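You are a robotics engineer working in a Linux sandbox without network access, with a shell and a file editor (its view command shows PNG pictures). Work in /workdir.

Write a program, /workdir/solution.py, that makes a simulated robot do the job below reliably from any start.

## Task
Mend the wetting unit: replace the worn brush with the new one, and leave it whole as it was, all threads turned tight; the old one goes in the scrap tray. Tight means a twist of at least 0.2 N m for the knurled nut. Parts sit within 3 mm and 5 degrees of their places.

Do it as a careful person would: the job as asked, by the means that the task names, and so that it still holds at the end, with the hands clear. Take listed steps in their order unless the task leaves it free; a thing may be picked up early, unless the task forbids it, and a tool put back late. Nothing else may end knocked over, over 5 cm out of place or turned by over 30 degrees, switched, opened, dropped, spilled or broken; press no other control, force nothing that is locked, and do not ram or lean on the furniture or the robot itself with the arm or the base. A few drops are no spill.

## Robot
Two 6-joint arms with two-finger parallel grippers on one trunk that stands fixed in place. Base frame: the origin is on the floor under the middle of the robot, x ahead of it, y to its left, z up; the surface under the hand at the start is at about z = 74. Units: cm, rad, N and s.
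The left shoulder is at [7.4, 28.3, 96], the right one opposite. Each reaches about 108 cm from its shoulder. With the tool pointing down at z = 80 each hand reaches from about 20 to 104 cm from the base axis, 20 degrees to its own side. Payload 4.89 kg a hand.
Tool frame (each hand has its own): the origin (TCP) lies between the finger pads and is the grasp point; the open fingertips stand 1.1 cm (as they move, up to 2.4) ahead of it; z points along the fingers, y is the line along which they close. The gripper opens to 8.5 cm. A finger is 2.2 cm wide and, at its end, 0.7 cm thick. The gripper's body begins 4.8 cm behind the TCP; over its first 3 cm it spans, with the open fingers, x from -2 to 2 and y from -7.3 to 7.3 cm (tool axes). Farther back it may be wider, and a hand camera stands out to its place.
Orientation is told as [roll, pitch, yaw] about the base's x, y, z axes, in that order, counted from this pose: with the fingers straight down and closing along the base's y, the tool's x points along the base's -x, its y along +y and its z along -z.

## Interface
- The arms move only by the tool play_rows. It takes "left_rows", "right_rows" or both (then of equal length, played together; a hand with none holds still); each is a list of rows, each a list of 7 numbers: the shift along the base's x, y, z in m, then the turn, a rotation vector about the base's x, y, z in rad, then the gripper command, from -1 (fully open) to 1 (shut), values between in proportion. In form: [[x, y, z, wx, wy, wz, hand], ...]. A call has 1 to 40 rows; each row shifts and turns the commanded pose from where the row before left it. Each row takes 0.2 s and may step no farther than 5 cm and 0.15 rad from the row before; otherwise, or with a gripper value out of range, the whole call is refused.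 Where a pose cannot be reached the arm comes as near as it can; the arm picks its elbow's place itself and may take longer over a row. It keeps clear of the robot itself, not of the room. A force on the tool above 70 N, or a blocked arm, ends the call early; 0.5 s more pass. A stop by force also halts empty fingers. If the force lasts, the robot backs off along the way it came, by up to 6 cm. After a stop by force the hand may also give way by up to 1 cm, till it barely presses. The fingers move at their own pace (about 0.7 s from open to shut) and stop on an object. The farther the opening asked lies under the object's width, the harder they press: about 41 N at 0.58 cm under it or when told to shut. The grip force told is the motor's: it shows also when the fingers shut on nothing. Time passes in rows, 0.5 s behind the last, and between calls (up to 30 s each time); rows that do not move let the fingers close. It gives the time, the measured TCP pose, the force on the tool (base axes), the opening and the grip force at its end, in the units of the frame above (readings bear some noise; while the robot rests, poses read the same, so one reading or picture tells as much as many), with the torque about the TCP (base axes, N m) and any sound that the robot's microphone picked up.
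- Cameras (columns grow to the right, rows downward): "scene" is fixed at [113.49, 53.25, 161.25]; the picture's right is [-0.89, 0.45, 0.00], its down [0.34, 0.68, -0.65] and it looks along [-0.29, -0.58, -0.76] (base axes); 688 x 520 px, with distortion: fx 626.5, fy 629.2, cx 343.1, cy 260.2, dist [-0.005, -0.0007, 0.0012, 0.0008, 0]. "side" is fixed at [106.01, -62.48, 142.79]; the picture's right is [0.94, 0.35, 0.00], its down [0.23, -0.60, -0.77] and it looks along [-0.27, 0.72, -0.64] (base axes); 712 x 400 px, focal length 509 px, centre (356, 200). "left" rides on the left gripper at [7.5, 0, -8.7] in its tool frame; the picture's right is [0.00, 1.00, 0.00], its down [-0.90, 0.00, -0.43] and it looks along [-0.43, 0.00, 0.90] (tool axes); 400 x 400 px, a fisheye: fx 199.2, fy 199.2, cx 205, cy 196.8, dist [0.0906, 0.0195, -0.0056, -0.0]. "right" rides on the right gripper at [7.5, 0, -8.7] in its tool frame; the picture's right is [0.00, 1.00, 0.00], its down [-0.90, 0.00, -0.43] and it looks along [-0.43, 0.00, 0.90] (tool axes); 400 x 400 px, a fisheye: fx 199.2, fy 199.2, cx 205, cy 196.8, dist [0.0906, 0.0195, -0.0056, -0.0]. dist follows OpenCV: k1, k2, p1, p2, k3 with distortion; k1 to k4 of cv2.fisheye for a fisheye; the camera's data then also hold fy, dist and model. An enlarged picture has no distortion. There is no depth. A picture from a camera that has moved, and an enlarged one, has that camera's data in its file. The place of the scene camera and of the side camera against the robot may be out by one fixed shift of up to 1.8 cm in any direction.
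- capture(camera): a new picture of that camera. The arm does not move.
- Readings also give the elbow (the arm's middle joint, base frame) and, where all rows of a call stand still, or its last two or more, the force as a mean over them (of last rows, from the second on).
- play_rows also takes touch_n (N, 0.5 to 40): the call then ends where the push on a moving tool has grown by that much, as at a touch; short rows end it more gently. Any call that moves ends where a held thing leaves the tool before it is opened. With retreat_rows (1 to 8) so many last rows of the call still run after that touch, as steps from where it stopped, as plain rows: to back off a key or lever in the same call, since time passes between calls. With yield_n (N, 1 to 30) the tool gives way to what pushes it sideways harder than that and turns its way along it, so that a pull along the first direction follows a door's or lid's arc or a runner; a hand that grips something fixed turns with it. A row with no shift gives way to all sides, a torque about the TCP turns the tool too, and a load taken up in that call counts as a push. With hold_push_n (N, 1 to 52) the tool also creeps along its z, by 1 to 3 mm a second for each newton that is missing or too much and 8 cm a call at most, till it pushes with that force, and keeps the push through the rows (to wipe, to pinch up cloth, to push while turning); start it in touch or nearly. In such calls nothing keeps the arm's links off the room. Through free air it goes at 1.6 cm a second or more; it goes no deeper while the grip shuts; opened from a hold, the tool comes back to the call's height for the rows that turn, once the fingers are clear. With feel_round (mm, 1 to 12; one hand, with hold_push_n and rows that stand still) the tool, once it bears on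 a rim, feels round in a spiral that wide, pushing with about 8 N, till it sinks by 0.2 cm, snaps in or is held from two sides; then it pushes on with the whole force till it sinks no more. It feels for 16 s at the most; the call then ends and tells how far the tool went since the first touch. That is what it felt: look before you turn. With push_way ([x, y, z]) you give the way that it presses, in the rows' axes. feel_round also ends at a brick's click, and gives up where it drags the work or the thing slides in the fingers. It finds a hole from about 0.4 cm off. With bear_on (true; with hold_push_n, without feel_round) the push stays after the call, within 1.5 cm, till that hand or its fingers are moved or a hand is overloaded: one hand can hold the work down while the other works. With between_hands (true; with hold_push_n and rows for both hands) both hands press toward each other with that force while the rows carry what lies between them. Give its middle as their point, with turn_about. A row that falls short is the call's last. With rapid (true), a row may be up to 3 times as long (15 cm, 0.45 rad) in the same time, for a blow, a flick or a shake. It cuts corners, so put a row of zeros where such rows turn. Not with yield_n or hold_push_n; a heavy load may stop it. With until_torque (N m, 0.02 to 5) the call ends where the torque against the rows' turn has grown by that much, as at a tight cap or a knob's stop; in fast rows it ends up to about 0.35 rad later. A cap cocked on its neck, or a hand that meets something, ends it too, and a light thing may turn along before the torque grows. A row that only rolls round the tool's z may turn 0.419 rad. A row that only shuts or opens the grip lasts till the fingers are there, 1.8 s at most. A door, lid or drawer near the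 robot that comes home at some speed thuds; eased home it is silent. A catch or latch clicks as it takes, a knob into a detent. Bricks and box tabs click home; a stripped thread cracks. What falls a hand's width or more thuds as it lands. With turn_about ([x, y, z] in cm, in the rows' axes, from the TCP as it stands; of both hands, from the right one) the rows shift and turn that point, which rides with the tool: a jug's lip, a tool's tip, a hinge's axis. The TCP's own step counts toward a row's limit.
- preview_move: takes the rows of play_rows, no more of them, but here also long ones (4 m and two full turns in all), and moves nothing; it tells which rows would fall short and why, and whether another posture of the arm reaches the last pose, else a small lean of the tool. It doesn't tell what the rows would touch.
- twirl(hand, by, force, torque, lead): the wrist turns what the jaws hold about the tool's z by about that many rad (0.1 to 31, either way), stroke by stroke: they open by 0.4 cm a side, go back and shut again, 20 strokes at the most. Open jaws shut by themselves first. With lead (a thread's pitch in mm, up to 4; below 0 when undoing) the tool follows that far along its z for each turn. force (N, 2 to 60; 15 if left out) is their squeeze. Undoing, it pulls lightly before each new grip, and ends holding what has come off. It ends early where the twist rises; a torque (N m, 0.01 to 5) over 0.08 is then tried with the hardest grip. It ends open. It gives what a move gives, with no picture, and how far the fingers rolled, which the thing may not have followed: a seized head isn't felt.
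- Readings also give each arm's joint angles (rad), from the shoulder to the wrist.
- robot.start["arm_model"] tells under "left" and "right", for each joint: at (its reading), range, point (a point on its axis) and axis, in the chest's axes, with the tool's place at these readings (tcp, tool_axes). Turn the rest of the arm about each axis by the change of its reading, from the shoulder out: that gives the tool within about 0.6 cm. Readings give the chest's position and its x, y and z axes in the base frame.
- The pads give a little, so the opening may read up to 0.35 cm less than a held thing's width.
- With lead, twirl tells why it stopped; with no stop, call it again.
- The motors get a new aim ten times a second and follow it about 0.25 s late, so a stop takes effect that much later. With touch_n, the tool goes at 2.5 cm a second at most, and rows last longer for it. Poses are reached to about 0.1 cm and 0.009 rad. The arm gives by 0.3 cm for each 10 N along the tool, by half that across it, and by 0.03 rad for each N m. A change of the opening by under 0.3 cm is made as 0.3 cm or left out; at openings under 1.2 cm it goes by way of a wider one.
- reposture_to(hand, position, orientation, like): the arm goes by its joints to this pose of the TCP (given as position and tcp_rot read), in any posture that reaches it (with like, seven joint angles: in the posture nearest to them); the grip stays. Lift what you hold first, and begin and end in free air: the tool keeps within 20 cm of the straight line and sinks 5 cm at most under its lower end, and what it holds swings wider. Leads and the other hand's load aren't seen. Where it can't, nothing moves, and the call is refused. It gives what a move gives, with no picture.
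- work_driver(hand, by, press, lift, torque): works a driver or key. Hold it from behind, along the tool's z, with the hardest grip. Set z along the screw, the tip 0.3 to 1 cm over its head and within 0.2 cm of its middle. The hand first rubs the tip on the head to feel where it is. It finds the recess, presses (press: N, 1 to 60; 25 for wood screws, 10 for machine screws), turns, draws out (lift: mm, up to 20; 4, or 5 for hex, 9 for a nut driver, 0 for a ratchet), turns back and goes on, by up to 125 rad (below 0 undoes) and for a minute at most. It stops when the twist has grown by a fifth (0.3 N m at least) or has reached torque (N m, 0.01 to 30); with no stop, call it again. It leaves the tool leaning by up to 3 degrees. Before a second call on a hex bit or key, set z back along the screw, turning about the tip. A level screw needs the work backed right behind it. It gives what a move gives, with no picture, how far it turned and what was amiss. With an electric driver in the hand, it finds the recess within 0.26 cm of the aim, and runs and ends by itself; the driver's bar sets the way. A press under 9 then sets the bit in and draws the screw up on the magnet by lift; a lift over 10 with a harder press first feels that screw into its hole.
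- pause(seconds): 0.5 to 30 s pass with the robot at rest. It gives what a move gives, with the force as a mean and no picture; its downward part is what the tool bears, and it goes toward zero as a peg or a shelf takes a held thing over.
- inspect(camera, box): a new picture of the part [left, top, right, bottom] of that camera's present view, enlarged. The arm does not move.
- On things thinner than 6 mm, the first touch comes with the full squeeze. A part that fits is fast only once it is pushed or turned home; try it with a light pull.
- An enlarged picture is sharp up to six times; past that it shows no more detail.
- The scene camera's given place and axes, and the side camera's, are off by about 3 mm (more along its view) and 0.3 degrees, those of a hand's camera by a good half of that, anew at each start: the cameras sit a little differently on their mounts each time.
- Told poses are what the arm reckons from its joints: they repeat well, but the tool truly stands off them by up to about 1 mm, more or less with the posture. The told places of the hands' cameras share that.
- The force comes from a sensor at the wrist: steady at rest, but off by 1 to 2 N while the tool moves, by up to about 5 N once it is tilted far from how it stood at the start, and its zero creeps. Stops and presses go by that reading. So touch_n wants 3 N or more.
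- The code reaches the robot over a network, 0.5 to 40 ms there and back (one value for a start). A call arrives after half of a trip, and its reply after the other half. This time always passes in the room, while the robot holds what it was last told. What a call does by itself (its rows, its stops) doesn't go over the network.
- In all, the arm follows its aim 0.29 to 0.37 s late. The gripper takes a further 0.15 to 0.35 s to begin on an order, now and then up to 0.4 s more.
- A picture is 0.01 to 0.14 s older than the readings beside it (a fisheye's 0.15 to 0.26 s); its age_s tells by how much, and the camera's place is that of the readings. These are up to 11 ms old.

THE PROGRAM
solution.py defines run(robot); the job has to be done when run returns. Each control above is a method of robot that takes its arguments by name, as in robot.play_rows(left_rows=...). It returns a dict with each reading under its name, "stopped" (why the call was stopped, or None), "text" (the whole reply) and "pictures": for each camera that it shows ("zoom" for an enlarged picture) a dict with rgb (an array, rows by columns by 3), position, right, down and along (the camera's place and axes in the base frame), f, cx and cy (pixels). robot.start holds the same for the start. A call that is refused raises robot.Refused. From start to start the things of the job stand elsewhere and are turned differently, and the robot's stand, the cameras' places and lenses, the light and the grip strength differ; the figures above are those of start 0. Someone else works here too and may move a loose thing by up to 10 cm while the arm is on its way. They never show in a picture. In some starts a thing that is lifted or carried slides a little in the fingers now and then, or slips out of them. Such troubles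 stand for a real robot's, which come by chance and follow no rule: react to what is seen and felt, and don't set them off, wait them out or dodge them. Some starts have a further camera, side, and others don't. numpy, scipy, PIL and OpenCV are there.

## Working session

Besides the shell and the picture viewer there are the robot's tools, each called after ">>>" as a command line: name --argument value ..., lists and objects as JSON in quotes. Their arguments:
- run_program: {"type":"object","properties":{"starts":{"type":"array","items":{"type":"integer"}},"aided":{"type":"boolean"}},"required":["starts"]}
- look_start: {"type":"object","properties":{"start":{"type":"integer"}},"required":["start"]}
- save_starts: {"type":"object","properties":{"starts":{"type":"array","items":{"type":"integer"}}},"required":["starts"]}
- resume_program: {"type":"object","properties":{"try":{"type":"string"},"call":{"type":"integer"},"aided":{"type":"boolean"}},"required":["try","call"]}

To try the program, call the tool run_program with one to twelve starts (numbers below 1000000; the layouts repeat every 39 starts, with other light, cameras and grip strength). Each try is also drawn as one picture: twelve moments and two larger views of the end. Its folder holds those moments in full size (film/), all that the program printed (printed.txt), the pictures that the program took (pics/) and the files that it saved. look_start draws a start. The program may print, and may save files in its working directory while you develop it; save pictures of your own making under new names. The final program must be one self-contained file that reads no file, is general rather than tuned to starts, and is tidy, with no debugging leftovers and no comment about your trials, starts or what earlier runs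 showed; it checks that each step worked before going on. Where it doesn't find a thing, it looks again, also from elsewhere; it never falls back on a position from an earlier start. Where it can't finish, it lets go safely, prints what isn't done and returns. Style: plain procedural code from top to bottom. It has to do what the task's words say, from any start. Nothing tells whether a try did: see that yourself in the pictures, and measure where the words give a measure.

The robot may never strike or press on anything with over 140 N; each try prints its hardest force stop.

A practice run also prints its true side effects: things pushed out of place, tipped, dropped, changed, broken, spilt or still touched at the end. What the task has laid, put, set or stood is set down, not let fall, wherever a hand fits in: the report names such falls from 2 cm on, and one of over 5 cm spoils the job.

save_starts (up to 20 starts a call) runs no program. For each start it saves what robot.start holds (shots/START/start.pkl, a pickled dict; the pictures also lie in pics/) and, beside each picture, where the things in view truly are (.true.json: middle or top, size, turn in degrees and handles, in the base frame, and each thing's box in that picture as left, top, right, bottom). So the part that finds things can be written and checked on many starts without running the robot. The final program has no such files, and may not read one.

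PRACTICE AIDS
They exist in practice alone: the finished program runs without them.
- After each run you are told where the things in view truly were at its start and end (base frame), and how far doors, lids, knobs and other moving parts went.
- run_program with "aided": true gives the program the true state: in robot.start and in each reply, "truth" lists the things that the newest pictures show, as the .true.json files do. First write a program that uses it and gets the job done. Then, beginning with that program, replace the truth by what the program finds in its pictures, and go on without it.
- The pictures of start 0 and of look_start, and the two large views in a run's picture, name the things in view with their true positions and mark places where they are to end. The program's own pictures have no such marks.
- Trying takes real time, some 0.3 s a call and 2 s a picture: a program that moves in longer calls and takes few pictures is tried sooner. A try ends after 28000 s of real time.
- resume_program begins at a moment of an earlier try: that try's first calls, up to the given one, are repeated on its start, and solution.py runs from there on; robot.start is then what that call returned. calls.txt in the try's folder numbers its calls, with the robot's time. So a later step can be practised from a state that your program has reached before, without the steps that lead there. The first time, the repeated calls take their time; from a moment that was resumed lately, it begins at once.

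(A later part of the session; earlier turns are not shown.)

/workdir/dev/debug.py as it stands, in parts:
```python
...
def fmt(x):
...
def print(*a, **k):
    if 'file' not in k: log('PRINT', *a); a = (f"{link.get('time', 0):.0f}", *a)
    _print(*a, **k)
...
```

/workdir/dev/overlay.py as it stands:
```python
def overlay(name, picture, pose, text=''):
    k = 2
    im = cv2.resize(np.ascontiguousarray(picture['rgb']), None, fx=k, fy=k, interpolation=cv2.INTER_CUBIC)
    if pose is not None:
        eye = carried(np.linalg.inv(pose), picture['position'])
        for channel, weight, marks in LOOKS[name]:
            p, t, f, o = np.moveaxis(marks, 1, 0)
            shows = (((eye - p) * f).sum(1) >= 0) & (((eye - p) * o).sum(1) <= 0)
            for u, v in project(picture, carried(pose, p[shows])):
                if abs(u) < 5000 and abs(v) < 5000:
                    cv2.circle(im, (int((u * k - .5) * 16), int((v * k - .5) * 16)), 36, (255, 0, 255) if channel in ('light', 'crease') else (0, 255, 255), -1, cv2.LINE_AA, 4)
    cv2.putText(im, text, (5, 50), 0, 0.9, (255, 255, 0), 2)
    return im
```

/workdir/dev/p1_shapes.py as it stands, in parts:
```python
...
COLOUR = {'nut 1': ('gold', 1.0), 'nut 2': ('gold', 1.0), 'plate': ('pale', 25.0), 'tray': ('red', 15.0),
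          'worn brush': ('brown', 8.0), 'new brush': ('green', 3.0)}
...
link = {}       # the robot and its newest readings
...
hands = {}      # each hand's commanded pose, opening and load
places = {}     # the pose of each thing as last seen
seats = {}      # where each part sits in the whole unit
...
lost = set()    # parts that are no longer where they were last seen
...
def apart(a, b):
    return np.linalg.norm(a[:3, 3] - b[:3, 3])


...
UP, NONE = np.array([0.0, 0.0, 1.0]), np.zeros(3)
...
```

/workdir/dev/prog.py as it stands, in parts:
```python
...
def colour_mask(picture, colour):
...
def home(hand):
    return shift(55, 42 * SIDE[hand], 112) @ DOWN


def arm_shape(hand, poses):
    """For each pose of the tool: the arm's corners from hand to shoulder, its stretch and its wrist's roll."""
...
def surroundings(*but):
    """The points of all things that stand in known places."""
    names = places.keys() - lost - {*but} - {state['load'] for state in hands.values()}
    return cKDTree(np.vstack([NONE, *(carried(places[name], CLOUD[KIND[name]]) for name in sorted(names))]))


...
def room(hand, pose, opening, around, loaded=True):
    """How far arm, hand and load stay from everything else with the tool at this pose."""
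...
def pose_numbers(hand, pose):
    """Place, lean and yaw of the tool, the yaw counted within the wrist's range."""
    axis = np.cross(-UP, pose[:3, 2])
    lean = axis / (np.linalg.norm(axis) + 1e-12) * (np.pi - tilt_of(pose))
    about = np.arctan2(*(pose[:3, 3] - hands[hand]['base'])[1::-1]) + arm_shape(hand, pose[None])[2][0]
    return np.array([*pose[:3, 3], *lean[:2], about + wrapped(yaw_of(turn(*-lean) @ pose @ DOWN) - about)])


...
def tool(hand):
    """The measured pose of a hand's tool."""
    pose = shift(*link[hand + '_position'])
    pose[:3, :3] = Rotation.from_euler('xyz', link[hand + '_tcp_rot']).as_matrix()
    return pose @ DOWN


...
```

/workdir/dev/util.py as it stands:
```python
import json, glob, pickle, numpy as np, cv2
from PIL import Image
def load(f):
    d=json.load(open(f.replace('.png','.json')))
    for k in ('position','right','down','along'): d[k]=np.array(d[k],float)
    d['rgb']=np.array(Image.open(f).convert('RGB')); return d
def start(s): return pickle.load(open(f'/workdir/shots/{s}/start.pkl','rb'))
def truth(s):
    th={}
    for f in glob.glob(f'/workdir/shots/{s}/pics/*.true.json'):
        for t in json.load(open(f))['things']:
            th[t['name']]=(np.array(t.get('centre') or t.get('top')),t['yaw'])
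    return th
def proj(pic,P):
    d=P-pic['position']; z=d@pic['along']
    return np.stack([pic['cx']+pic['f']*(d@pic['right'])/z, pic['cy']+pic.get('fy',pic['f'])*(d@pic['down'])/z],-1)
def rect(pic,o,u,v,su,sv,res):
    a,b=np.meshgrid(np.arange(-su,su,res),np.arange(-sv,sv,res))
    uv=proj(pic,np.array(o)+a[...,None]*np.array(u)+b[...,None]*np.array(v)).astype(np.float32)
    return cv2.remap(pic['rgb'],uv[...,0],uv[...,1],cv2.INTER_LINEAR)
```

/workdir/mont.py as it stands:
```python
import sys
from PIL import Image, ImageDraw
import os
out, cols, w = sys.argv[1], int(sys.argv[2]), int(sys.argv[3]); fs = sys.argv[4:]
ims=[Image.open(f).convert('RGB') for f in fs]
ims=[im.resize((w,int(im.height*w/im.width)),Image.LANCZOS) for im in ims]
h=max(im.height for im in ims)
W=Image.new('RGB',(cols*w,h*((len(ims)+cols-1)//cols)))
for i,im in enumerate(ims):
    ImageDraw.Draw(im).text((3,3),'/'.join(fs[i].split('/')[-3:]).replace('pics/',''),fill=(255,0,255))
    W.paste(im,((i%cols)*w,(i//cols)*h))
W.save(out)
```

View /tmp/m.png

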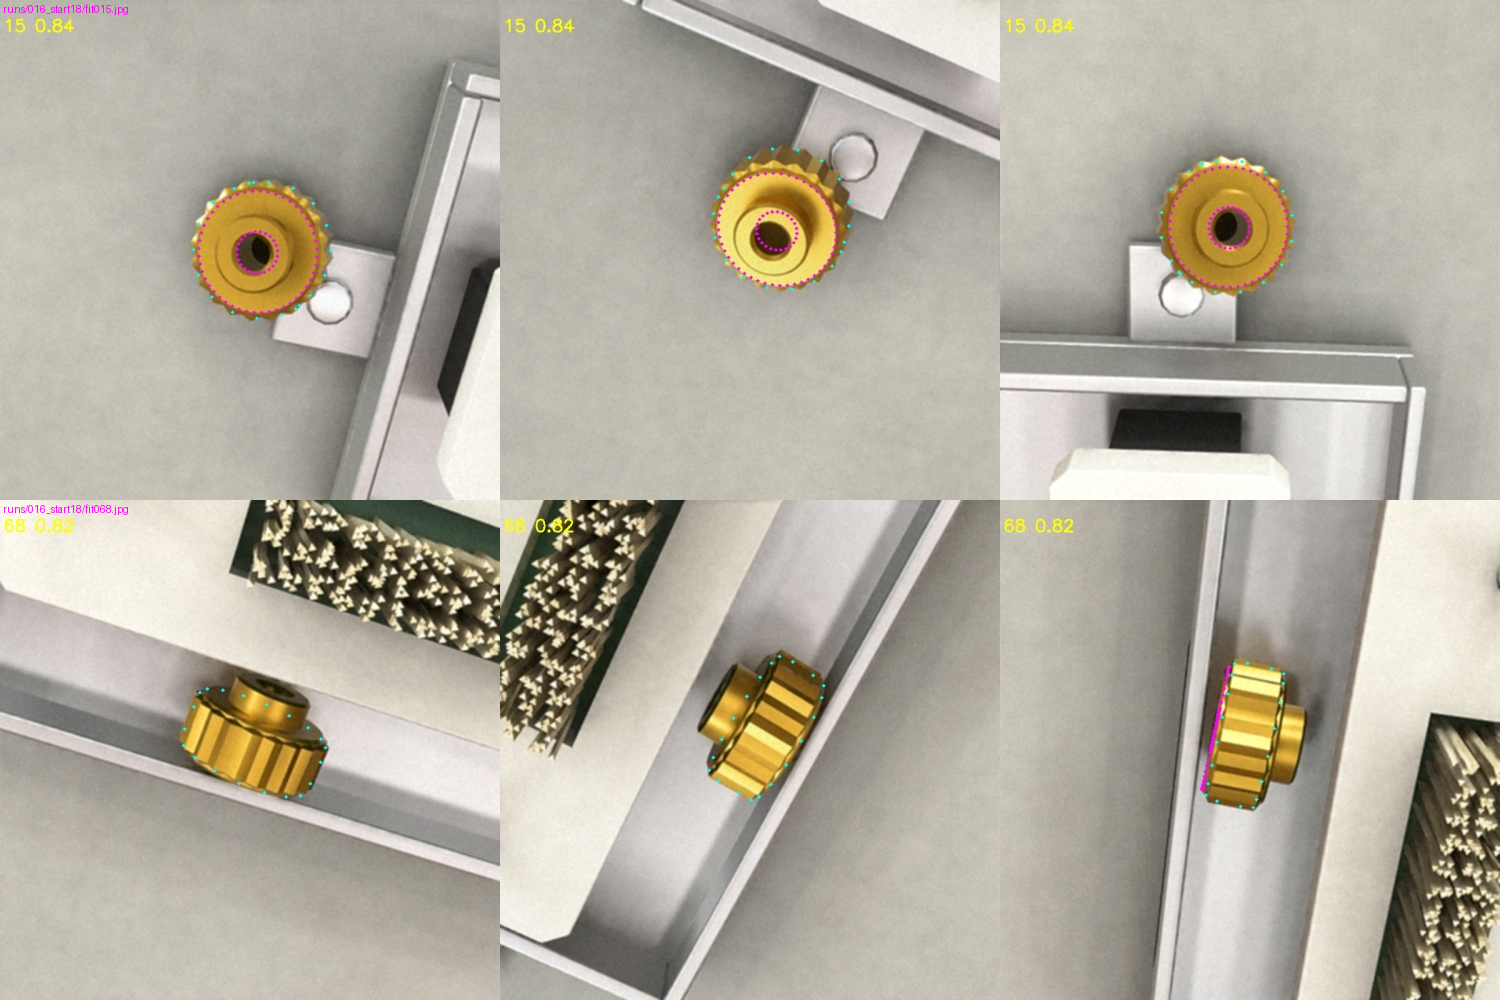

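```bash
cd /workdir && awk '$1>285 && $1<420' runs/016_start14/log.txt | grep -v " alt " | grep -E "tray|PRINT|play|pick|-> \(|locate|in_hand" | cut -c1-200 | head -30; ns=$(grep "locate tray" runs/016_start14/log.txt | sed 's/.*fit#\([0-9]*\).*/\1/'); python3 mont.py /tmp/m.png 3 450 $(for n in $ns; do echo runs/016_start14/fit0$n.jpg; done) $(for s in 1 3 18; do echo runs/016_start$s/fit0$(grep -m1 "locate tray" runs/016_start$s/log.txt | sed 's/.*fit#\([0-9]*\).*/\1/').jpg; done)
```

```text
 287.9          play feel left <66.45 -12.55 76.39 y90.0 t0.5> F [-0.3, -0.3, -0.8] M [0.02, -0.04, -0.02] w 4.8  the force on the tool ch 
 291.4          fit#31 locate plate 0.90 <66.43 -12.56 74.49 y90.1 t0.0> d [-0.07 -0.03 -0.  ] TRUE [66.5, -12.5, 74.5] y90.0 t0
 291.4       -> (left (0.00 <0.33 0.00 1.87 y180.0 t170.0> <0.33 0.00 1.87 y180.0 t170.0> 3.00) <92.91 23.60 75.29 y137.2 t0.0>) 
 291.4      pick @131 left worn brush (0.00 <0.33 0.00 1.87 y180.0 t170.0> <0.33 0.00 1.87 y180.0 t170.0> 3.00)
 294.7        fit#32 locate worn brush 0.86 <79.09 -0.06 76.09 y90.0 t0.0> d [ 0.09 -0.03 -0.  ] TRUE [79.1, 0.0, 77.5] y90.0 t0
 308.6        play travel left <92.82 23.99 79.68 y137.1 t10.3> F [-3.7, 0.1, 22.0] M [-0.17, 0.11, -0.01] w 3.0  
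 308.6        fit#33 locate tray 0.32 <92.53 19.91 75.49 y106.6 t0.0> d [-0.38 -3.68 -0.  ] TRUE [93.4, 16.8, 75.5] y107.0 t0
 308.6  PRINT Trouble: the tray has been moved
 308.6     -> (left (0.00 <0.34 0.00 1.82 y180.0 t170.0> <0.34 0.00 1.82 y180.0 t170.0> 3.00) <86.51 32.47 74.89 y150.0 t0.0>) 
 312.2      fit#34 look_in_hand worn brush 0.63 <86.54 32.60 76.09 y150.1 t0.6> d [ 0.02 -0.01  0.  ] TRUE [86.5, 32.6, 77.5] y150.0 t0
 317.4      play feel left <86.21 32.63 76.73 y150.2 t10.1> F [-0.2, -0.8, 0.9] M [0.12, -0.03, 0.0] w 3.0  the force on the tool ch 
 320.2      fit#38 locate worn brush 0.86 <86.54 32.44 74.89 y150.0 t0.0> d [ 0.04 -0.03 -0.  ] TRUE [86.5, 32.5, 76.3] y150.0 t0
 320.2    spot_from_afar @147 tray scene {pic}
 320.2      fit#39 <genexpr> tray 0.78 <92.93 23.61 75.49 y107.2 t0.0> d [ 0.   -0.01 -0.  ] TRUE [93.4, 16.8, 75.5] y107.0 t0
 320.2       -> (left (0.00 <0.33 0.00 1.87 y180.0 t170.0> <0.33 0.00 1.87 y180.0 t170.0> 3.00) <92.93 23.61 75.29 y152.2 t0.0>) 
 320.2      pick @148 left worn brush (0.00 <0.33 0.00 1.87 y180.0 t170.0> <0.33 0.00 1.87 y180.0 t170.0> 3.00)
 322.3        fit#41 locate worn brush 0.87 <86.55 32.44 74.89 y150.1 t0.0> d [ 0.01  0.01 -0.  ] TRUE [86.5, 32.5, 76.3] y150.0 t0
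 334.6        fit#42 locate tray 0.26 <91.86 22.27 75.49 y105.5 t0.0> d [-1.07 -1.34  0.  ] TRUE [93.4, 16.8, 75.5] y107.0 t0
 334.6  PRINT Trouble: the tray is not where it should be
 334.6    find @156 tray
 340.2      spot_from_near @158 tray left [92.4  15.87 75.49]
 350.2        fit#43 <genexpr> tray 0.55 <93.41 16.81 75.49 y108.0 t0.0> d [0.07 0.02 0.  ] TRUE [93.4, 16.8, 75.5] y107.0 t0
 350.2     -> (left (0.00 <0.26 0.00 1.90 y180.0 t170.0> <0.26 0.00 1.90 y180.0 t170.0> 3.00) <89.01 29.97 74.89 y90.0 t0.0>) 
 354.2      fit#45 look_in_hand worn brush 0.69 <88.84 30.14 76.15 y90.1 t0.2> d [-0.    0.04 -0.01] TRUE [88.8, 30.1, 77.6] y90.0 t0
 359.0      play feel left <88.79 30.11 76.87 y90.2 t8.6> F [-0.6, -0.1, 1.0] M [-0.02, -0.08, 0.01] w 3.0  the force on the tool ch 
 361.9      fit#49 locate worn brush 0.87 <88.78 29.91 74.89 y90.3 t0.0> d [-0.23 -0.06 -0.  ] TRUE [88.8, 29.9, 76.3] y90.0 t0
 361.9    spot_from_afar @172 tray scene {pic}
 361.9      fit#50 <genexpr> tray 0.77 <92.93 23.61 75.49 y107.2 t0.0> d [ 0.01 -0.01 -0.  ] TRUE [93.4, 16.8, 75.5] y107.0 t0
 361.9       -> (left (2.40 <2.40 0.00 1.90 y180.0 t180.0> <2.40 0.00 1.90 y180.0 t180.0> 3.00) <92.93 23.61 75.29 y122.2 t0.0>) 
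 361.9      pick @173 left worn brush (2.40 <2.40 0.00 1.90 y180.0 t180.0> <2.40 0.00 1.90 y180.0 t180.0> 3.00)
```

View /tmp/m.png

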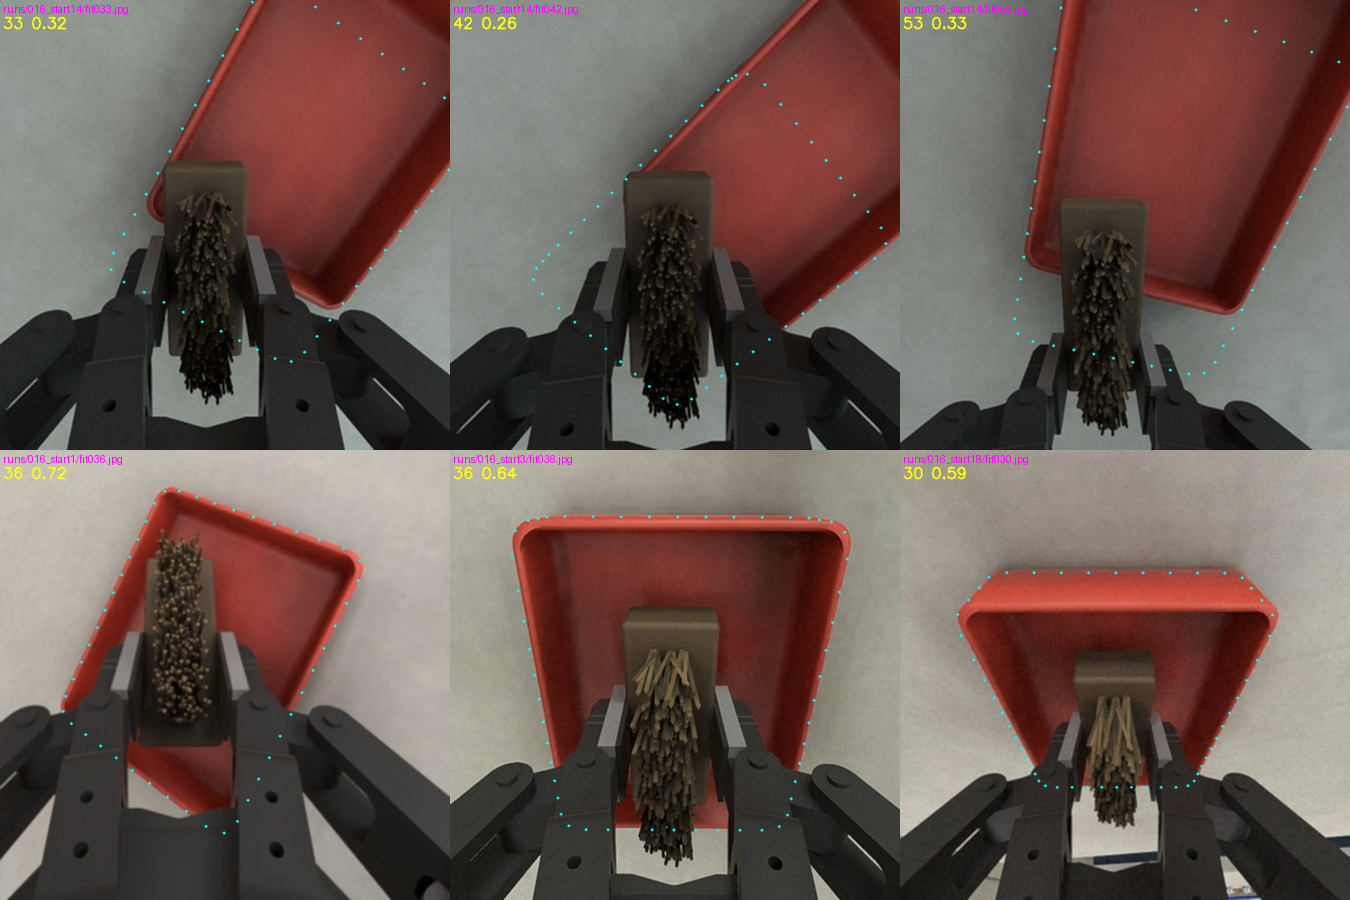

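```bash
cd /workdir && grep -h "measure_unit" runs/016_start*/log.txt | cut -c1-150 | grep -E "#6|#7"; python3 mont.py /tmp/m.png 2 700 runs/016_start14/fit00[67].jpg runs/016_start18/fit00[67].jpg
```

```text
  29.5      fit#6 measure_unit both nuts 1.07 <89.81 -16.16 79.12 y90.4 t0.0> d [ 0.77 -1.15  0.  ] TRUE [89.0, -15.0, 77.5] y90.0 t0
  29.5      fit#7 measure_unit both nuts 1.07 <89.48 -15.03 79.12 y78.6 t0.0> d [ 0.44 -0.02 -0.  ] TRUE [89.0, -15.0, 77.5] y90.0 t0
  29.6      fit#6 measure_unit both nuts 0.76 <80.26 -6.03 79.14 y93.6 t0.0> d [ 1.25 -6.    0.  ] TRUE [79.0, 0.0, 77.5] y90.0 t0
  29.6      fit#7 measure_unit both nuts 1.52 <78.08 0.04 79.14 y90.1 t0.0> d [-0.93  0.07  0.  ] TRUE [79.0, 0.0, 77.5] y90.0 t0
  28.1      fit#6 measure_unit both nuts 1.26 <79.14 -16.27 79.18 y90.4 t0.0> d [ 0.1  -1.35 -0.  ] TRUE [79.0, -15.0, 77.5] y90.0 t0
  28.1      fit#7 measure_unit both nuts 1.32 <78.89 -14.08 79.18 y90.0 t0.0> d [-0.14  0.84 -0.  ] TRUE [79.0, -15.0, 77.5] y90.0 t0
  27.3      fit#6 measure_unit both nuts 1.08 <67.80 -5.19 79.07 y90.0 t0.0> d [-1.2  -0.21  0.  ] TRUE [69.0, -5.0, 77.5] y90.0 t0
  27.3      fit#7 measure_unit both nuts 1.13 <69.88 -4.50 79.07 y64.3 t0.0> d [ 0.88  0.49 -0.  ] TRUE [69.0, -5.0, 77.5] y90.0 t0
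```

View /tmp/m.png

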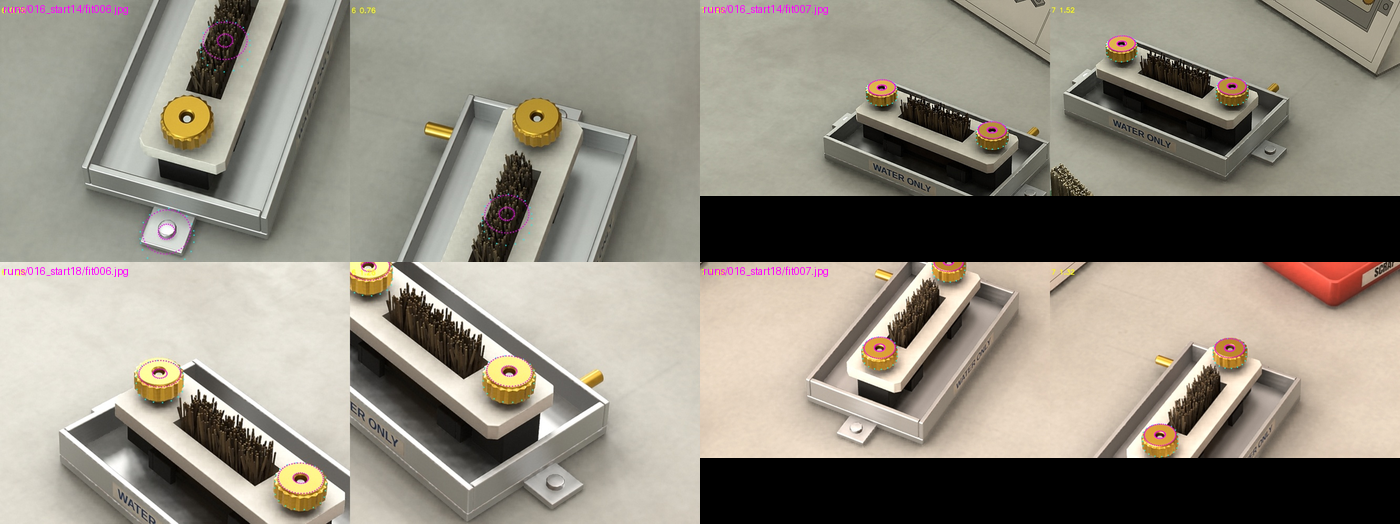

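```bash
cd /workdir && awk '$1>400 && $1<419' runs/016_start14/log.txt | cut -c1-200 | tail -12; ls runs/016_start14/state* | tail -2; cat > /tmp/t6.py <<'EOF'
import sys,pickle; sys.path.insert(0,'/workdir/dev')
from off import *
def state(f):
    for d, v in zip((cameras, hands, places, seats, fitters, threads, lost, link), pickle.load(open(f,'rb'))): d.clear(); d.update(v)
    link['doubt']=0.
if __name__=='__main__':
    state(sorted(glob.glob('runs/016_start14/state*'))[-1])
    a=hands['left']['aim']; print(pose_numbers('left',a), arm_shape('left',a[None])[1:], room('left',a,8.5,surroundings()))
EOF
python3 /tmp/t6.py; for s in 1 3; do echo == $s; awk '$1>330' runs/016_start$s/log.txt | grep -E "play feel|PRINT|pick|in_hand|locate" | sed 's/the force on the tool ch//; s/  */ /g; s/ M \[[^]]*\]//' | cut -c1-150 | head -42; done
```

```text
 401.0     -> True 
 401.0    bring @197 worn brush [900] False
 401.0      best_carry @197 worn brush [900] <92.93 23.60 75.29 y107.3 t0.0> None
 401.0      best_carry @197 worn brush [462] <87.15 20.56 74.97 y113.5 t90.0>
 401.0      best_carry @197 worn brush [252] <87.15 20.56 74.97 y113.5 t90.0>
 401.0       -> (left (13.60 <0.00 0.79 -1.36 y90.0 t30.0> <0.00 0.79 -1.36 y90.0 t30.0> 7.80) <76.51 27.47 75.49 y180.0 t90.0>) 
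 401.0      pick @197 left worn brush (13.60 <0.00 0.79 -1.36 y90.0 t30.0> <0.00 0.79 -1.36 y90.0 t30.0> 7.80)
 414.9        fit#64 locate worn brush 0.36 <81.16 17.39 74.64 y118.8 t176.8> d [-0.22 -0.13 -0.  ] TRUE [81.3, 17.5, 76.3] y120.0 t0
 414.9  PRINT Trouble: the worn brush is not where it should be
 417.5  mend @200
 417.5    find @200 worn brush
 417.5  PRINT Trouble: the left hand finds no clear way
runs/016_start14/state0203.pkl
runs/016_start14/state0204.pkl
[86.26080698 20.09355652 85.49146762 -0.21979642  0.41629546 -2.61888812] (array([82.77163926]), array([-2.6296773])) -inf
== 1
 334.6 fit#30 look_in_hand plate 0.91 <84.01 -47.41 75.62 y59.9 t0.1> d [ 0.01 0.01 -0. ] TRUE [84.0, -47.3, 75.7] y60.0 t0
 339.1 play feel right <84.22 -47.14 76.49 y59.9 t10.0> F [-0.2, 0.0, 0.7] w 4.8 
 342.0 fit#34 locate plate 0.87 <83.99 -47.53 74.47 y59.9 t0.0> d [-0.05 -0.02 -0. ] TRUE [84.0, -47.5, 74.5] y60.0 t0
 342.0 pick @159 left worn brush (5.40 <2.15 0.00 1.80 y180.0 t130.0> <2.15 0.00 1.80 y180.0 t130.0> 3.00)
 352.3 fit#35 locate worn brush 0.79 <89.06 -15.17 76.07 y89.3 t0.0> d [ 0.02 -0.16 0. ] TRUE [89.0, -15.0, 77.5] y89.0 t0
 356.4 play feel left <89.18 -13.03 77.69 y89.4 t50.0> F [-1.5, -1.8, 2.6] w 4.0 
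 360.4 play feel left <89.22 -13.06 80.49 y89.4 t50.0> F [-1.8, -2.2, 1.2] w 3.01 
 365.5 fit#36 locate tray 0.72 <104.02 2.06 75.47 y95.5 t0.0> d [-0.11 -0.2 -0. ] TRUE [104.0, 2.1, 75.5] y95.0 t0
 365.5 fit#37 look_in_hand worn brush 0.64 <104.15 2.21 77.95 y128.7 t26.4> d [-0.04 0.1 -0.06] TRUE [103.9, 1.6, 79.4] y129.0 t27
 369.9 play feel left <102.89 3.08 78.86 y110.4 t37.2> F [-1.0, 0.4, 1.2] w 3.01 
 373.0 fit#41 locate worn brush 0.65 <104.70 2.55 75.27 y122.0 t0.0> d [0.57 0.29 0. ] TRUE [104.6, 2.5, 76.7] y122.0 t0
 373.0 pick @175 right new brush (0.00 <0.00 0.00 1.90 y180.0 t180.0> <0.00 0.00 1.90 y180.0 t180.0> 3.00)
 383.6 fit#42 locate new brush 0.80 <91.90 -34.41 74.87 y-101.4 t0.0> d [-0.26 -0.06 0. ] TRUE [92.0, -34.1, 76.3] y-102.0 t0
 395.8 fit#43 look_in_hand new brush 0.70 <88.93 -14.52 78.81 y-89.9 t0.3> d [-0. 0.31 0. ] TRUE [88.9, -14.5, 80.3] y-90.0 t0
 403.8 play feel right <89.05 -15.27 78.00 y-89.9 t0.2> F [-0.3, -0.3, 1.1] w 3.01 
 406.9 fit#47 locate new brush 0.86 <88.96 -15.03 76.07 y-89.7 t0.0> d [-0.07 -0.02 -0. ] TRUE [89.0, -15.0, 77.5] y-90.0 t0
 406.9 pick @189 right plate (0.00 <0.00 0.00 1.85 y180.0 t180.0> <0.00 0.00 1.85 y180.0 t180.0> 4.80)
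 413.0 fit#48 locate plate 0.91 <84.02 -47.53 74.47 y60.0 t0.0> d [ 0.03 0. -0. ] TRUE [84.0, -47.5, 74.5] y60.0 t0
 426.5 fit#49 look_in_hand plate 0.71 <88.96 -14.99 81.40 y90.0 t0.2> d [ 0. -0.04 -0. ] TRUE [88.9, -14.9, 81.4] y90.0 t1
 436.3 play feel right <89.00 -15.11 79.33 y90.0 t0.4> F [0.7, 0.1, 0.7] w 4.8 
 439.4 fit#53 locate plate 0.74 <89.02 -15.02 77.47 y90.4 t0.0> d [-0.02 -0.01 0. ] TRUE [89.0, -15.0, 77.5] y90.0 t0
 439.4 pick @202 right nut 1 (0.00 <0.00 0.00 1.65 y180.0 t180.0> <0.00 0.00 1.65 y180.0 t180.0> 2.72)
 442.4 fit#54 locate nut 1 0.75 <83.96 -27.51 75.12 y90.0 t0.0> d [ 0.02 -0.01 0. ] TRUE [83.9, -27.4, 74.8] y-89.0 t0
 452.9 fit#55 look_in_hand nut 1 0.68 <88.95 -20.75 81.55 y90.0 t0.3> d [ 0. -0.04 0. ] TRUE [88.9, -20.6, 81.3] y-89.0 t0
 457.1 play feel right <89.03 -20.77 82.09 y90.0 t0.3> F [0.4, -0.9, 0.9] w 2.72 
 458.7 fit#59 look_in_hand nut 1 0.69 <88.96 -20.72 81.46 y90.0 t0.3> d [-0. 0. -0.] TRUE [88.9, -20.6, 81.2] y-89.0 t0
 463.0 play feel right <89.08 -20.79 82.11 y90.0 t0.3> F [-0.7, -1.8, -0.1] w 2.72 
 464.6 fit#63 look_in_hand nut 1 0.68 <89.07 -20.77 81.45 y90.0 t0.3> d [ 0. -0. 0.] TRUE [89.1, -20.6, 81.2] y-89.0 t0
 468.4 play feel right <88.90 -20.65 82.25 y90.0 t0.3> F [-0.5, -0.1, 0.9] w 2.69 
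 469.9 fit#67 look_in_hand nut 1 0.75 <88.88 -20.67 81.43 y90.0 t0.3> d [ 0. 0. -0.] TRUE [88.9, -20.6, 81.1] y-83.0 t0
 475.0 play feel right <89.02 -20.85 81.46 y90.0 t0.3> F [-0.2, -0.3, 0.1] w 2.69 
 477.9 fit#71 locate nut 1 0.82 <89.02 -20.83 79.74 y90.1 t0.0> d [ 0.02 -0.05 0. ] TRUE [89.0, -20.8, 79.5] y-82.0 t0
 585.7 fit#72 locate nut 1 0.79 <89.03 -20.83 79.06 y90.1 t0.0> d [ 0.03 -0.04 -0.06] TRUE [89.0, -20.8, 78.9] y-111.0 t0
 585.7 PRINT The nut 1 is tight at 0.37 N m.
 585.7 pick @267 right nut 2 (0.00 <-0.29 0.00 1.63 y180.0 t170.0> <-0.29 0.00 1.63 y180.0 t170.0> 2.72)
 589.5 fit#73 locate nut 2 0.86 <81.54 -2.50 75.12 y90.0 t0.0> d [0. 0.02 0. ] TRUE [81.5, -2.4, 74.8] y97.0 t0
 600.6 fit#74 look_in_hand nut 2 0.79 <89.01 -9.20 81.47 y60.4 t0.2> d [-0.02 -0.04 -0.01] TRUE [89.0, -9.1, 81.2] y67.0 t0
 605.9 play feel right <88.89 -9.46 81.47 y60.4 t10.0> F [-0.1, -0.9, 0.5] w 2.69 
 608.8 fit#78 locate nut 2 0.88 <89.02 -9.26 79.74 y60.1 t0.0> d [ 0.03 -0.07 -0. ] TRUE [89.0, -9.2, 79.5] y68.0 t0
 719.2 fit#79 locate nut 2 0.83 <89.03 -9.22 79.09 y90.1 t0.0> d [ 0.03 -0.04 -0.03] TRUE [89.0, -9.2, 78.9] y38.0 t0
 719.2 PRINT The nut 2 is tight at 0.40 N m.
 727.6 fit#80 locate tray 0.85 <103.96 2.07 75.47 y94.5 t0.0> d [-0.06 0.01 -0. ] TRUE [104.0, 2.1, 75.5] y95.0 t0
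== 3
 331.0 pick @151 left worn brush (0.00 <0.00 0.00 1.90 y180.0 t180.0> <0.00 0.00 1.90 y180.0 t180.0> 3.00)
 342.4 fit#35 locate worn brush 0.74 <69.05 -4.85 75.69 y88.3 t6.3> d [0.06 0.18 0. ] TRUE [69.0, -5.0, 77.5] y89.0 t0
 357.0 fit#36 locate tray 0.64 <79.85 18.89 75.42 y-95.1 t0.0> d [-0.14 -0.22 -0. ] TRUE [79.8, 18.9, 75.5] y85.0 t0
 357.0 fit#37 look_in_hand worn brush 0.55 <80.09 19.13 76.45 y85.2 t0.2> d [-0.01 -0.06 -0. ] TRUE [80.2, 19.0, 78.3] y85.0 t3
 361.8 play feel left <80.04 19.31 76.86 y85.2 t0.2> F [0.5, -0.8, 0.9] w 3.04 
 364.7 fit#41 locate worn brush 0.74 <79.99 19.07 75.22 y85.3 t0.0> d [-0. -0.04 0. ] TRUE [80.1, 19.1, 76.7] y85.0 t0
 380.0 pick @177 right new brush (0.00 <0.00 0.00 1.90 y180.0 t180.0> <0.00 0.00 1.90 y180.0 t180.0> 3.00)
 390.8 fit#50 locate new brush 0.80 <57.31 0.62 74.82 y-134.1 t0.0> d [-0.21 -0.16 -0. ] TRUE [57.5, 0.8, 76.3] y-134.0 t0
 402.1 fit#51 look_in_hand new brush 0.73 <69.09 -4.57 78.74 y-90.1 t0.4> d [ 0. 0.27 -0. ] TRUE [69.1, -4.6, 80.3] y-90.0 t0
 408.3 play feel right <69.20 -4.98 78.55 y-90.1 t0.2> F [-0.3, 0.0, 0.5] w 3.0 
 410.4 fit#55 look_in_hand new brush 0.74 <69.17 -4.92 78.81 y-90.1 t0.4> d [-0. -0.01 0. ] TRUE [69.2, -5.0, 80.3] y-90.0 t0
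 416.7 play feel right <69.25 -4.92 78.56 y-90.1 t0.2> F [-0.1, -0.4, 0.5] w 3.0 
 418.8 fit#59 look_in_hand new brush 0.75 <69.21 -4.86 78.69 y-90.1 t0.4> d [-0. -0. 0.] TRUE [69.3, -4.9, 80.2] y-90.0 t0
 425.1 play feel right <69.08 -4.88 78.55 y-90.1 t0.2> F [-0.2, 0.2, 0.5] w 3.0 
 427.1 fit#63 look_in_hand new brush 0.74 <69.06 -4.85 78.77 y-90.1 t0.4> d [-0. -0. 0.] TRUE [69.1, -4.9, 80.3] y-90.0 t0
 433.6 play feel right <69.19 -4.97 78.57 y-90.1 t0.2> F [-0.3, 0.0, 0.4] w 3.0 
 435.6 fit#67 look_in_hand new brush 0.74 <69.19 -4.94 78.68 y-90.1 t0.4> d [0. 0. 0.] TRUE [69.2, -5.0, 80.3] y-90.0 t0
 441.9 play feel right <69.15 -4.89 78.56 y-90.1 t0.2> F [-0.3, 0.2, 0.3] w 3.0 
 443.9 fit#71 look_in_hand new brush 0.74 <69.13 -4.84 78.77 y-90.1 t0.4> d [-0. 0. -0.] TRUE [69.1, -4.9, 80.3] y-90.0 t0
 450.0 play feel right <69.17 -5.05 78.57 y-90.1 t0.4> F [-0.3, 0.0, 0.2] w 3.0 
 452.1 fit#75 look_in_hand new brush 0.74 <69.13 -5.02 78.79 y-90.1 t0.4> d [-0. -0.02 0. ] TRUE [69.1, -5.0, 80.3] y-90.0 t0
 458.4 play feel right <69.22 -4.83 78.57 y-90.1 t0.2> F [-0.2, 0.0, 0.8] w 3.0 
 460.4 fit#79 look_in_hand new brush 0.74 <69.20 -4.77 78.71 y-90.1 t0.4> d [ 0. 0.02 -0. ] TRUE [69.2, -4.8, 80.3] y-90.0 t0
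 468.1 play feel right <69.05 -4.94 77.85 y-90.1 t0.3> F [-0.1, 0.1, 0.5] w 3.0 
 471.2 fit#83 locate new brush 0.77 <69.02 -5.02 76.02 y-90.8 t0.0> d [ 0.02 -0.04 -0. ] TRUE [69.1, -4.9, 77.5] y-90.0 t0
 471.2 pick @219 right plate (0.00 <0.00 0.00 1.85 y180.0 t180.0> <0.00 0.00 1.85 y180.0 t180.0> 4.80)
 478.0 fit#84 locate plate 0.94 <81.47 -7.45 74.42 y89.9 t0.0> d [0.02 0.01 0. ] TRUE [81.5, -7.5, 74.5] y90.0 t0
 490.3 fit#85 look_in_hand plate 0.83 <69.04 -4.80 81.47 y90.0 t0.2> d [-0. 0.01 0. ] TRUE [69.1, -4.8, 81.6] y90.0 t0
 495.6 play feel right <69.13 -4.94 81.84 y89.9 t0.5> F [-0.7, 0.2, 0.1] w 4.8 
 497.5 fit#89 look_in_hand plate 0.86 <69.15 -4.94 81.38 y90.0 t0.5> d [-0. -0. 0.] TRUE [69.2, -4.9, 81.5] y90.0 t0
 502.6 play feel right <69.22 -4.97 81.85 y90.0 t0.5> F [-0.4, 0.5, 0.4] w 4.8 
 504.4 fit#93 look_in_hand plate 0.88 <69.23 -4.97 81.40 y90.0 t0.5> d [ 0. -0. 0.] TRUE [69.3, -5.0, 81.5] y90.0 t0
 514.1 play feel right <69.02 -4.93 79.45 y90.0 t0.2> F [-0.5, 0.2, 0.1] w 4.8 
 517.3 fit#97 locate plate 0.76 <69.00 -4.93 77.42 y90.0 t0.0> d [-0. 0.05 0. ] TRUE [69.0, -4.9, 77.5] y90.0 t0
 517.3 pick @240 right nut 1 (0.00 <0.00 0.00 1.65 y-30.0 t180.0> <0.00 0.00 1.65 y-30.0 t180.0> 2.72)
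 524.4 fit#98 locate nut 1 0.77 <64.01 -17.35 75.07 y90.0 t0.0> d [ 0.03 0.05 -0. ] TRUE [64.0, -17.4, 74.8] y-90.0 t0
 535.5 fit#99 look_in_hand nut 1 0.77 <69.16 -10.67 81.66 y90.0 t0.3> d [0. 0.01 0. ] TRUE [69.2, -10.7, 81.5] y-90.0 t1
 539.7 play feel right <69.28 -10.51 82.09 y-120.0 t0.2> F [-1.1, 0.0, 0.1] w 2.72 
 541.4 fit#103 look_in_hand nut 1 0.77 <69.17 -10.70 81.71 y90.0 t0.3> d [-0. -0. 0.] TRUE [69.2, -10.7, 81.5] y-90.0 t1
 546.0 play feel right <69.36 -10.45 82.15 y-120.0 t0.2> F [-0.5, 0.3, 0.1] w 2.72 
 547.7 fit#107 look_in_hand nut 1 0.77 <69.24 -10.66 81.74 y90.0 t0.3> d [0. 0. 0.] TRUE [69.3, -10.7, 81.5] y-90.0 t1
 552.3 play feel right <69.21 -10.49 82.08 y-120.0 t0.2> F [-1.0, -0.2, 0.4] w 2.72 
```

```bash
cd /workdir && cat > /tmp/t7.py <<'EOF'
import sys; sys.path.insert(0,'/tmp')
from t6 import *
for s in (3,18,1):
    state(sorted(glob.glob(f'runs/016_start{s}/state*'))[-1])
    print(s,{k:fmt(v) for k,v in seats.items()},fitters)
    for f in sorted(glob.glob(f'runs/016_start{s}/state*')):
        state(f)
        for h in hands:
            if apart(hands[h]['aim'],home(h))>1:
                o=(hands[h]['aim'][:3,3]-hands[h]['base'])*[1,1,0]; o/=np.linalg.norm(o); e=(tool(h)-hands[h]['aim'])[:3,3]
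                print(f'{h[0]}({e@o:.2f} {e@np.cross(UP,o):.2f} {e[2]:.2f})',end=' ')
    print()
EOF
python3 /tmp/t7.py; awk '$1>552' runs/016_start3/log.txt | grep -E "play feel|PRINT|locate" | sed 's/the force on the tool ch//; s/  */ /g; s/ M \[[^]]*\]//' | cut -c1-150 | head -22; grep -E "locate nut|measure" runs/016_start3/log.txt | head -8 | cut -c1-150
```

```text
3 {'plate': '<69.00 -4.98 77.42 y90.0 t0.0>', 'worn brush': '<69.00 -4.98 76.02 y90.0 t0.0>', 'new brush': '<69.00 -4.98 76.02 y90.0 t0.0>', 'nut 1': '<68.98 -10.79 79.07 y90.0 t0.0>', 'nut 2': '<69.02 0.81 79.07 y90.0 t0.0>'} {'plate': 'right', 'worn brush': 'right', 'new brush': 'right', 'nut 1': 'right', 'nut 2': 'left'}
r(-0.03 -0.05 0.09) r(-0.03 -0.05 0.09) r(-0.02 -0.00 0.00) l(0.01 -0.01 0.06) l(0.01 -0.01 0.06) l(0.10 0.01 -0.03) l(0.10 0.01 -0.03) r(-0.00 0.01 0.11) r(-0.05 0.04 -0.08) r(-0.05 0.04 -0.08) l(0.04 0.01 -0.00) r(-0.00 -0.06 -0.10) r(-0.00 -0.06 -0.10) l(0.00 0.11 0.03) l(0.07 0.09 -0.05) l(0.06 0.08 0.11) r(0.18 0.02 -0.00) r(0.19 0.07 -0.02) r(0.06 0.15 0.11) r(0.09 0.09 0.02) r(0.24 -0.00 -0.00) r(0.17 -0.00 0.04) r(0.03 0.01 -0.02) l(0.06 0.06 0.07) l(0.01 0.14 0.00) 
18 {'plate': '<79.04 -14.91 77.53 y90.2 t0.0>', 'worn brush': '<79.04 -14.91 76.13 y90.2 t0.0>', 'new brush': '<79.04 -14.91 76.13 y90.2 t0.0>', 'nut 1': '<79.05 -20.71 79.18 y90.2 t0.0>', 'nut 2': '<79.02 -9.11 79.18 y90.2 t0.0>'} {'plate': 'right', 'worn brush': 'right', 'new brush': 'right', 'nut 1': 'right', 'nut 2': 'right'}
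r(-0.03 -0.05 0.00) r(-0.03 -0.05 0.00) r(-0.00 0.04 0.03) r(0.04 -0.14 0.00) r(0.14 -0.10 0.01) r(0.14 -0.10 0.01) r(0.10 -0.11 -0.02) r(0.10 -0.11 -0.02) r(0.10 -0.11 0.11) r(0.10 -0.06 0.00) r(0.10 -0.06 0.00) r(0.06 -0.10 0.07) r(-0.04 -0.14 -0.01) r(0.02 -0.06 0.00) r(-0.07 -0.11 0.03) r(-0.08 -0.08 0.03) r(-0.07 -0.09 -0.04) r(0.02 -0.01 0.02) r(0.05 -0.10 -0.04) r(0.02 -0.15 -0.11) r(0.02 -0.15 -0.11) r(0.02 -0.15 -0.11) r(0.02 -0.15 -0.11) r(-0.04 -0.13 0.03) r(-0.08 -0.08 -0.04) r(-0.09 -0.16 -0.08) r(-0.00 -0.02 -0.06) r(-0.00 -0.02 -0.06) r(-0.00 -0.02 -0.06) r(-0.01 -0.03 -0.06) r(0.05 0.00 -0.04) r(0.05 0.00 -0.04) r(0.05 0.00 -0.04) r(0.05 -0.01 -0.04) r(-0.03 0.00 -0.06) r(-0.03 0.00 -0.06) r(-0.03 0.00 -0.06) r(-0.03 0.00 -0.06) r(-0.04 0.14 -0.07) r(-0.04 0.14 -0.07) r(-0.04 0.14 -0.07) 
1 {'plate': '<89.03 -15.01 77.47 y90.1 t0.0>', 'worn brush': '<89.03 -15.01 76.07 y90.1 t0.0>', 'new brush': '<89.03 -15.01 76.07 y90.1 t0.0>', 'nut 1': '<89.00 -20.78 79.12 y90.1 t0.0>', 'nut 2': '<88.99 -9.18 79.12 y90.1 t0.0>'} {'plate': 'right', 'worn brush': 'right', 'new brush': 'right', 'nut 1': 'right', 'nut 2': 'right'}
r(-0.04 -0.07 0.06) r(-0.04 -0.07 0.06) r(-0.09 -0.02 0.01) r(-0.01 -0.11 0.10) r(-0.01 -0.11 0.10) r(-0.04 -0.07 0.00) r(-0.04 -0.07 0.00) r(-0.02 -0.04 0.09) r(0.01 -0.01 -0.04) r(-0.07 0.13 -0.14) r(-0.07 0.13 -0.14) r(0.01 0.13 -0.14) r(-0.09 0.05 0.02) r(-0.09 0.05 0.02) l(0.13 -0.02 -0.06) l(0.05 -0.13 -0.00) r(-0.07 0.17 0.01) r(-0.05 0.22 -0.09) r(-0.20 0.14 -0.09) r(-0.06 0.09 0.03) r(-0.02 0.08 0.06) r(0.02 0.10 -0.01) r(0.03 0.02 -0.05) r(-0.01 -0.02 -0.04) r(-0.03 -0.01 -0.00) 
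 552.3 play feel right <69.21 -10.49 82.08 y-120.0 t0.2> F [-1.0, -0.2, 0.4] w 2.72 
 558.5 play feel right <69.40 -10.58 82.17 y-120.0 t0.2> F [-0.6, 0.3, 0.6] w 2.72 
 564.5 play feel right <69.24 -10.38 82.18 y-120.0 t0.2> F [-0.3, 0.3, 0.3] w 2.72 
 570.5 play feel right <69.25 -10.58 82.09 y-120.0 t0.2> F [-0.7, 0.3, 0.1] w 2.72 
 576.7 play feel right <69.34 -10.42 82.17 y-120.0 t0.2> F [-0.6, -0.2, 0.3] w 2.72 
 582.9 play feel right <69.19 -10.58 82.04 y-120.0 t0.2> F [-1.0, -0.1, -0.2] w 2.72 
 589.0 play feel right <69.48 -10.50 82.17 y-120.0 t0.2> F [-0.6, 0.1, 0.6] w 2.72 
 595.2 play feel right <69.30 -10.29 82.17 y-120.0 t0.2> F [-0.9, 0.1, 0.5] w 2.72 
 602.6 play feel right <69.11 -10.59 81.36 y-120.0 t0.1> F [-0.4, -0.1, -0.1] w 2.72 
 605.6 fit#143 locate nut 1 0.81 <69.00 -10.78 79.69 y90.0 t0.0> d [0.02 0.01 0. ] TRUE [69.0, -10.8, 79.5] y-90.0 t0
 728.0 fit#144 locate nut 1 0.78 <68.98 -10.79 79.08 y90.0 t0.0> d [-0. 0. 0.01] TRUE [69.0, -10.8, 78.9] y-117.0 t0
 728.0 PRINT The nut 1 is tight at 0.37 N m.
 735.7 fit#145 locate nut 2 0.68 <74.05 7.46 75.07 y90.0 t0.0> d [ 0.03 0.02 -0. ] TRUE [74.1, 7.5, 74.8] y-86.0 t0
 752.0 play feel left <69.03 0.76 81.46 y120.1 t0.2> F [1.0, -0.1, 0.3] w 2.68 
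 754.9 fit#150 locate nut 2 0.71 <68.97 0.77 79.69 y90.0 t0.0> d [-0.05 -0.04 -0. ] TRUE [69.0, 0.8, 79.5] y-85.0 t0
 868.7 fit#151 locate nut 2 0.78 <68.99 0.80 79.01 y90.0 t0.0> d [-0.02 -0.01 -0.06] TRUE [69.0, 0.8, 78.9] y-116.0 t0
 868.7 PRINT The nut 2 is tight at 0.39 N m.
 871.6 fit#152 locate tray 0.92 <79.82 18.99 75.42 y-95.1 t0.0> d [-0.03 0.1 -0. ] TRUE [79.8, 18.9, 75.5] y85.0 t0
 871.6 fit#153 locate worn brush 0.65 <80.04 19.12 75.22 y85.0 t0.0> d [0.05 0.05 0. ] TRUE [80.1, 19.1, 76.7] y85.0 t0
 878.7 fit#154 locate plate 0.47 <68.99 -4.93 77.42 y89.8 t0.0> d [-0. 0. -0.] TRUE [69.0, -4.9, 77.5] y90.0 t0
 878.7 fit#155 locate nut 1 0.79 <68.97 -10.80 79.08 y90.0 t0.0> d [-0.02 -0.01 0. ] TRUE [69.0, -10.8, 78.9] y-117.0 t0
 878.7 fit#156 locate nut 2 0.75 <68.98 0.85 79.01 y90.0 t0.0> d [-0.01 0.04 0. ] TRUE [69.0, 0.8, 78.9] y-116.0 t0
  14.2      fit#3 measure_unit both nuts 0.74 <68.98 -4.97 79.12 y90.0 t0.0> d [ 0.36 -0.21 -0.03] TRUE [69.0, -5.0, 77.5] y90.0 t0
  17.3      fit#4 measure_unit both nuts 0.69 <69.01 -5.00 79.07 y89.9 t0.0> d [ 0.03 -0.04 -0.05] TRUE [69.0, -5.0, 77.5] y90.0 t0
  23.4      fit#5 measure_unit both nuts 0.72 <68.99 -4.96 79.08 y90.0 t0.0> d [ 0.01  0.01 -0.04] TRUE [69.0, -5.0, 77.5] y90.0 t0
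  27.3      fit#6 measure_unit both nuts 1.08 <67.80 -5.19 79.07 y90.0 t0.0> d [-1.2  -0.21  0.  ] TRUE [69.0, -5.0, 77.5] y90.0 t0
  27.3      fit#7 measure_unit both nuts 1.13 <69.88 -4.50 79.07 y64.3 t0.0> d [ 0.88  0.49 -0.  ] TRUE [69.0, -5.0, 77.5] y90.0 t0
  36.2        fit#12 locate nut 1 0.76 <68.98 -10.79 79.07 y90.0 t0.0> d [-0.02 -0.   -0.  ] TRUE [69.0, -10.8, 78.9] y90.0 t0
 145.6          fit#17 locate nut 1 0.76 <63.98 -17.40 75.07 y90.0 t0.0> d [-0.02  0.08  0.  ] TRUE [64.0, -17.4, 74.8] y-90.0 t0
 153.0        fit#18 locate nut 2 0.75 <69.02 0.81 79.07 y90.0 t0.0> d [ 0.02 -0.   -0.  ] TRUE [69.0, 0.8, 78.9] y90.0 t0
```

```bash
cd /workdir && cat > dev/fits.py <<'EOF'
import sys,pickle; sys.path.insert(0,'/workdir/dev')
from off import *
exec(open('/workdir/dev/overlay.py').read())
class F: pass
TN={'nut 1': 'knurled nut', 'nut 2': 'knurled nut', 'plate': 'clamp plate', 'tray': 'scrap tray', 'both nuts': 'clamp plate'}
def fit(f):
    o=F(); o.f=f; o.who,o.name,o.pics,o.pose,o.spread,o.a,o.k,o.r,o.s,o.truth,o.places,o.lost,o.tools=pickle.load(open(f,'rb'))
    c=[t for t in o.truth or [] if t['name']==TN.get(o.name,o.name) and 'centre' in t]
    o.true=min(c,key=lambda t: np.linalg.norm(np.array(t['centre'])-o.r[:3,3])) if c else None
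    return o
def use(o):
    places.clear(); places.update(o.places); lost.clear(); lost.update(o.lost)
def state(f):
    for d, v in zip((cameras, hands, places, seats, fitters, threads, lost, link), pickle.load(open(f,'rb'))): d.clear(); d.update(v)
    link['doubt']=0.
def masked(p,name,pose,ch=None,size=370):
    q=dict(p); im=p['rgb'].copy()
    for c,col in zip(ch or (COLOUR[name][0],'bristles'),((255,0,0),(255,255,0))):
        m=cv2.medianBlur(colour_mask(p,c).astype(np.uint8),5); cs,_=cv2.findContours(m,cv2.RETR_LIST,cv2.CHAIN_APPROX_NONE); cv2.drawContours(im,cs,-1,col,1)
    q['rgb']=im; im=overlay(name,q,pose); return cv2.resize(im,(size,size),interpolation=cv2.INTER_AREA)
def sheet(ims,cols=4):
    ims=ims+[0*ims[0]]*(-len(ims)%cols)
    Image.fromarray(np.vstack([np.hstack(ims[i:i+cols]) for i in range(0,len(ims),cols)])).save('/tmp/m.png')
EOF
python3 - <<'EOF'
import sys; sys.path.insert(0,'/workdir/dev')
from fits import *
ims=[]
for s,n in ((1,42),(1,43),(3,50),(3,35),(3,33),(14,60),(1,47),(3,41)):
    o=fit(f'runs/016_start{s}/fit{n:03d}.pkl'); ims+=[masked(p,o.name,o.r) for p in o.pics]
sheet(ims)
EOF
```

```text
(no output)
```

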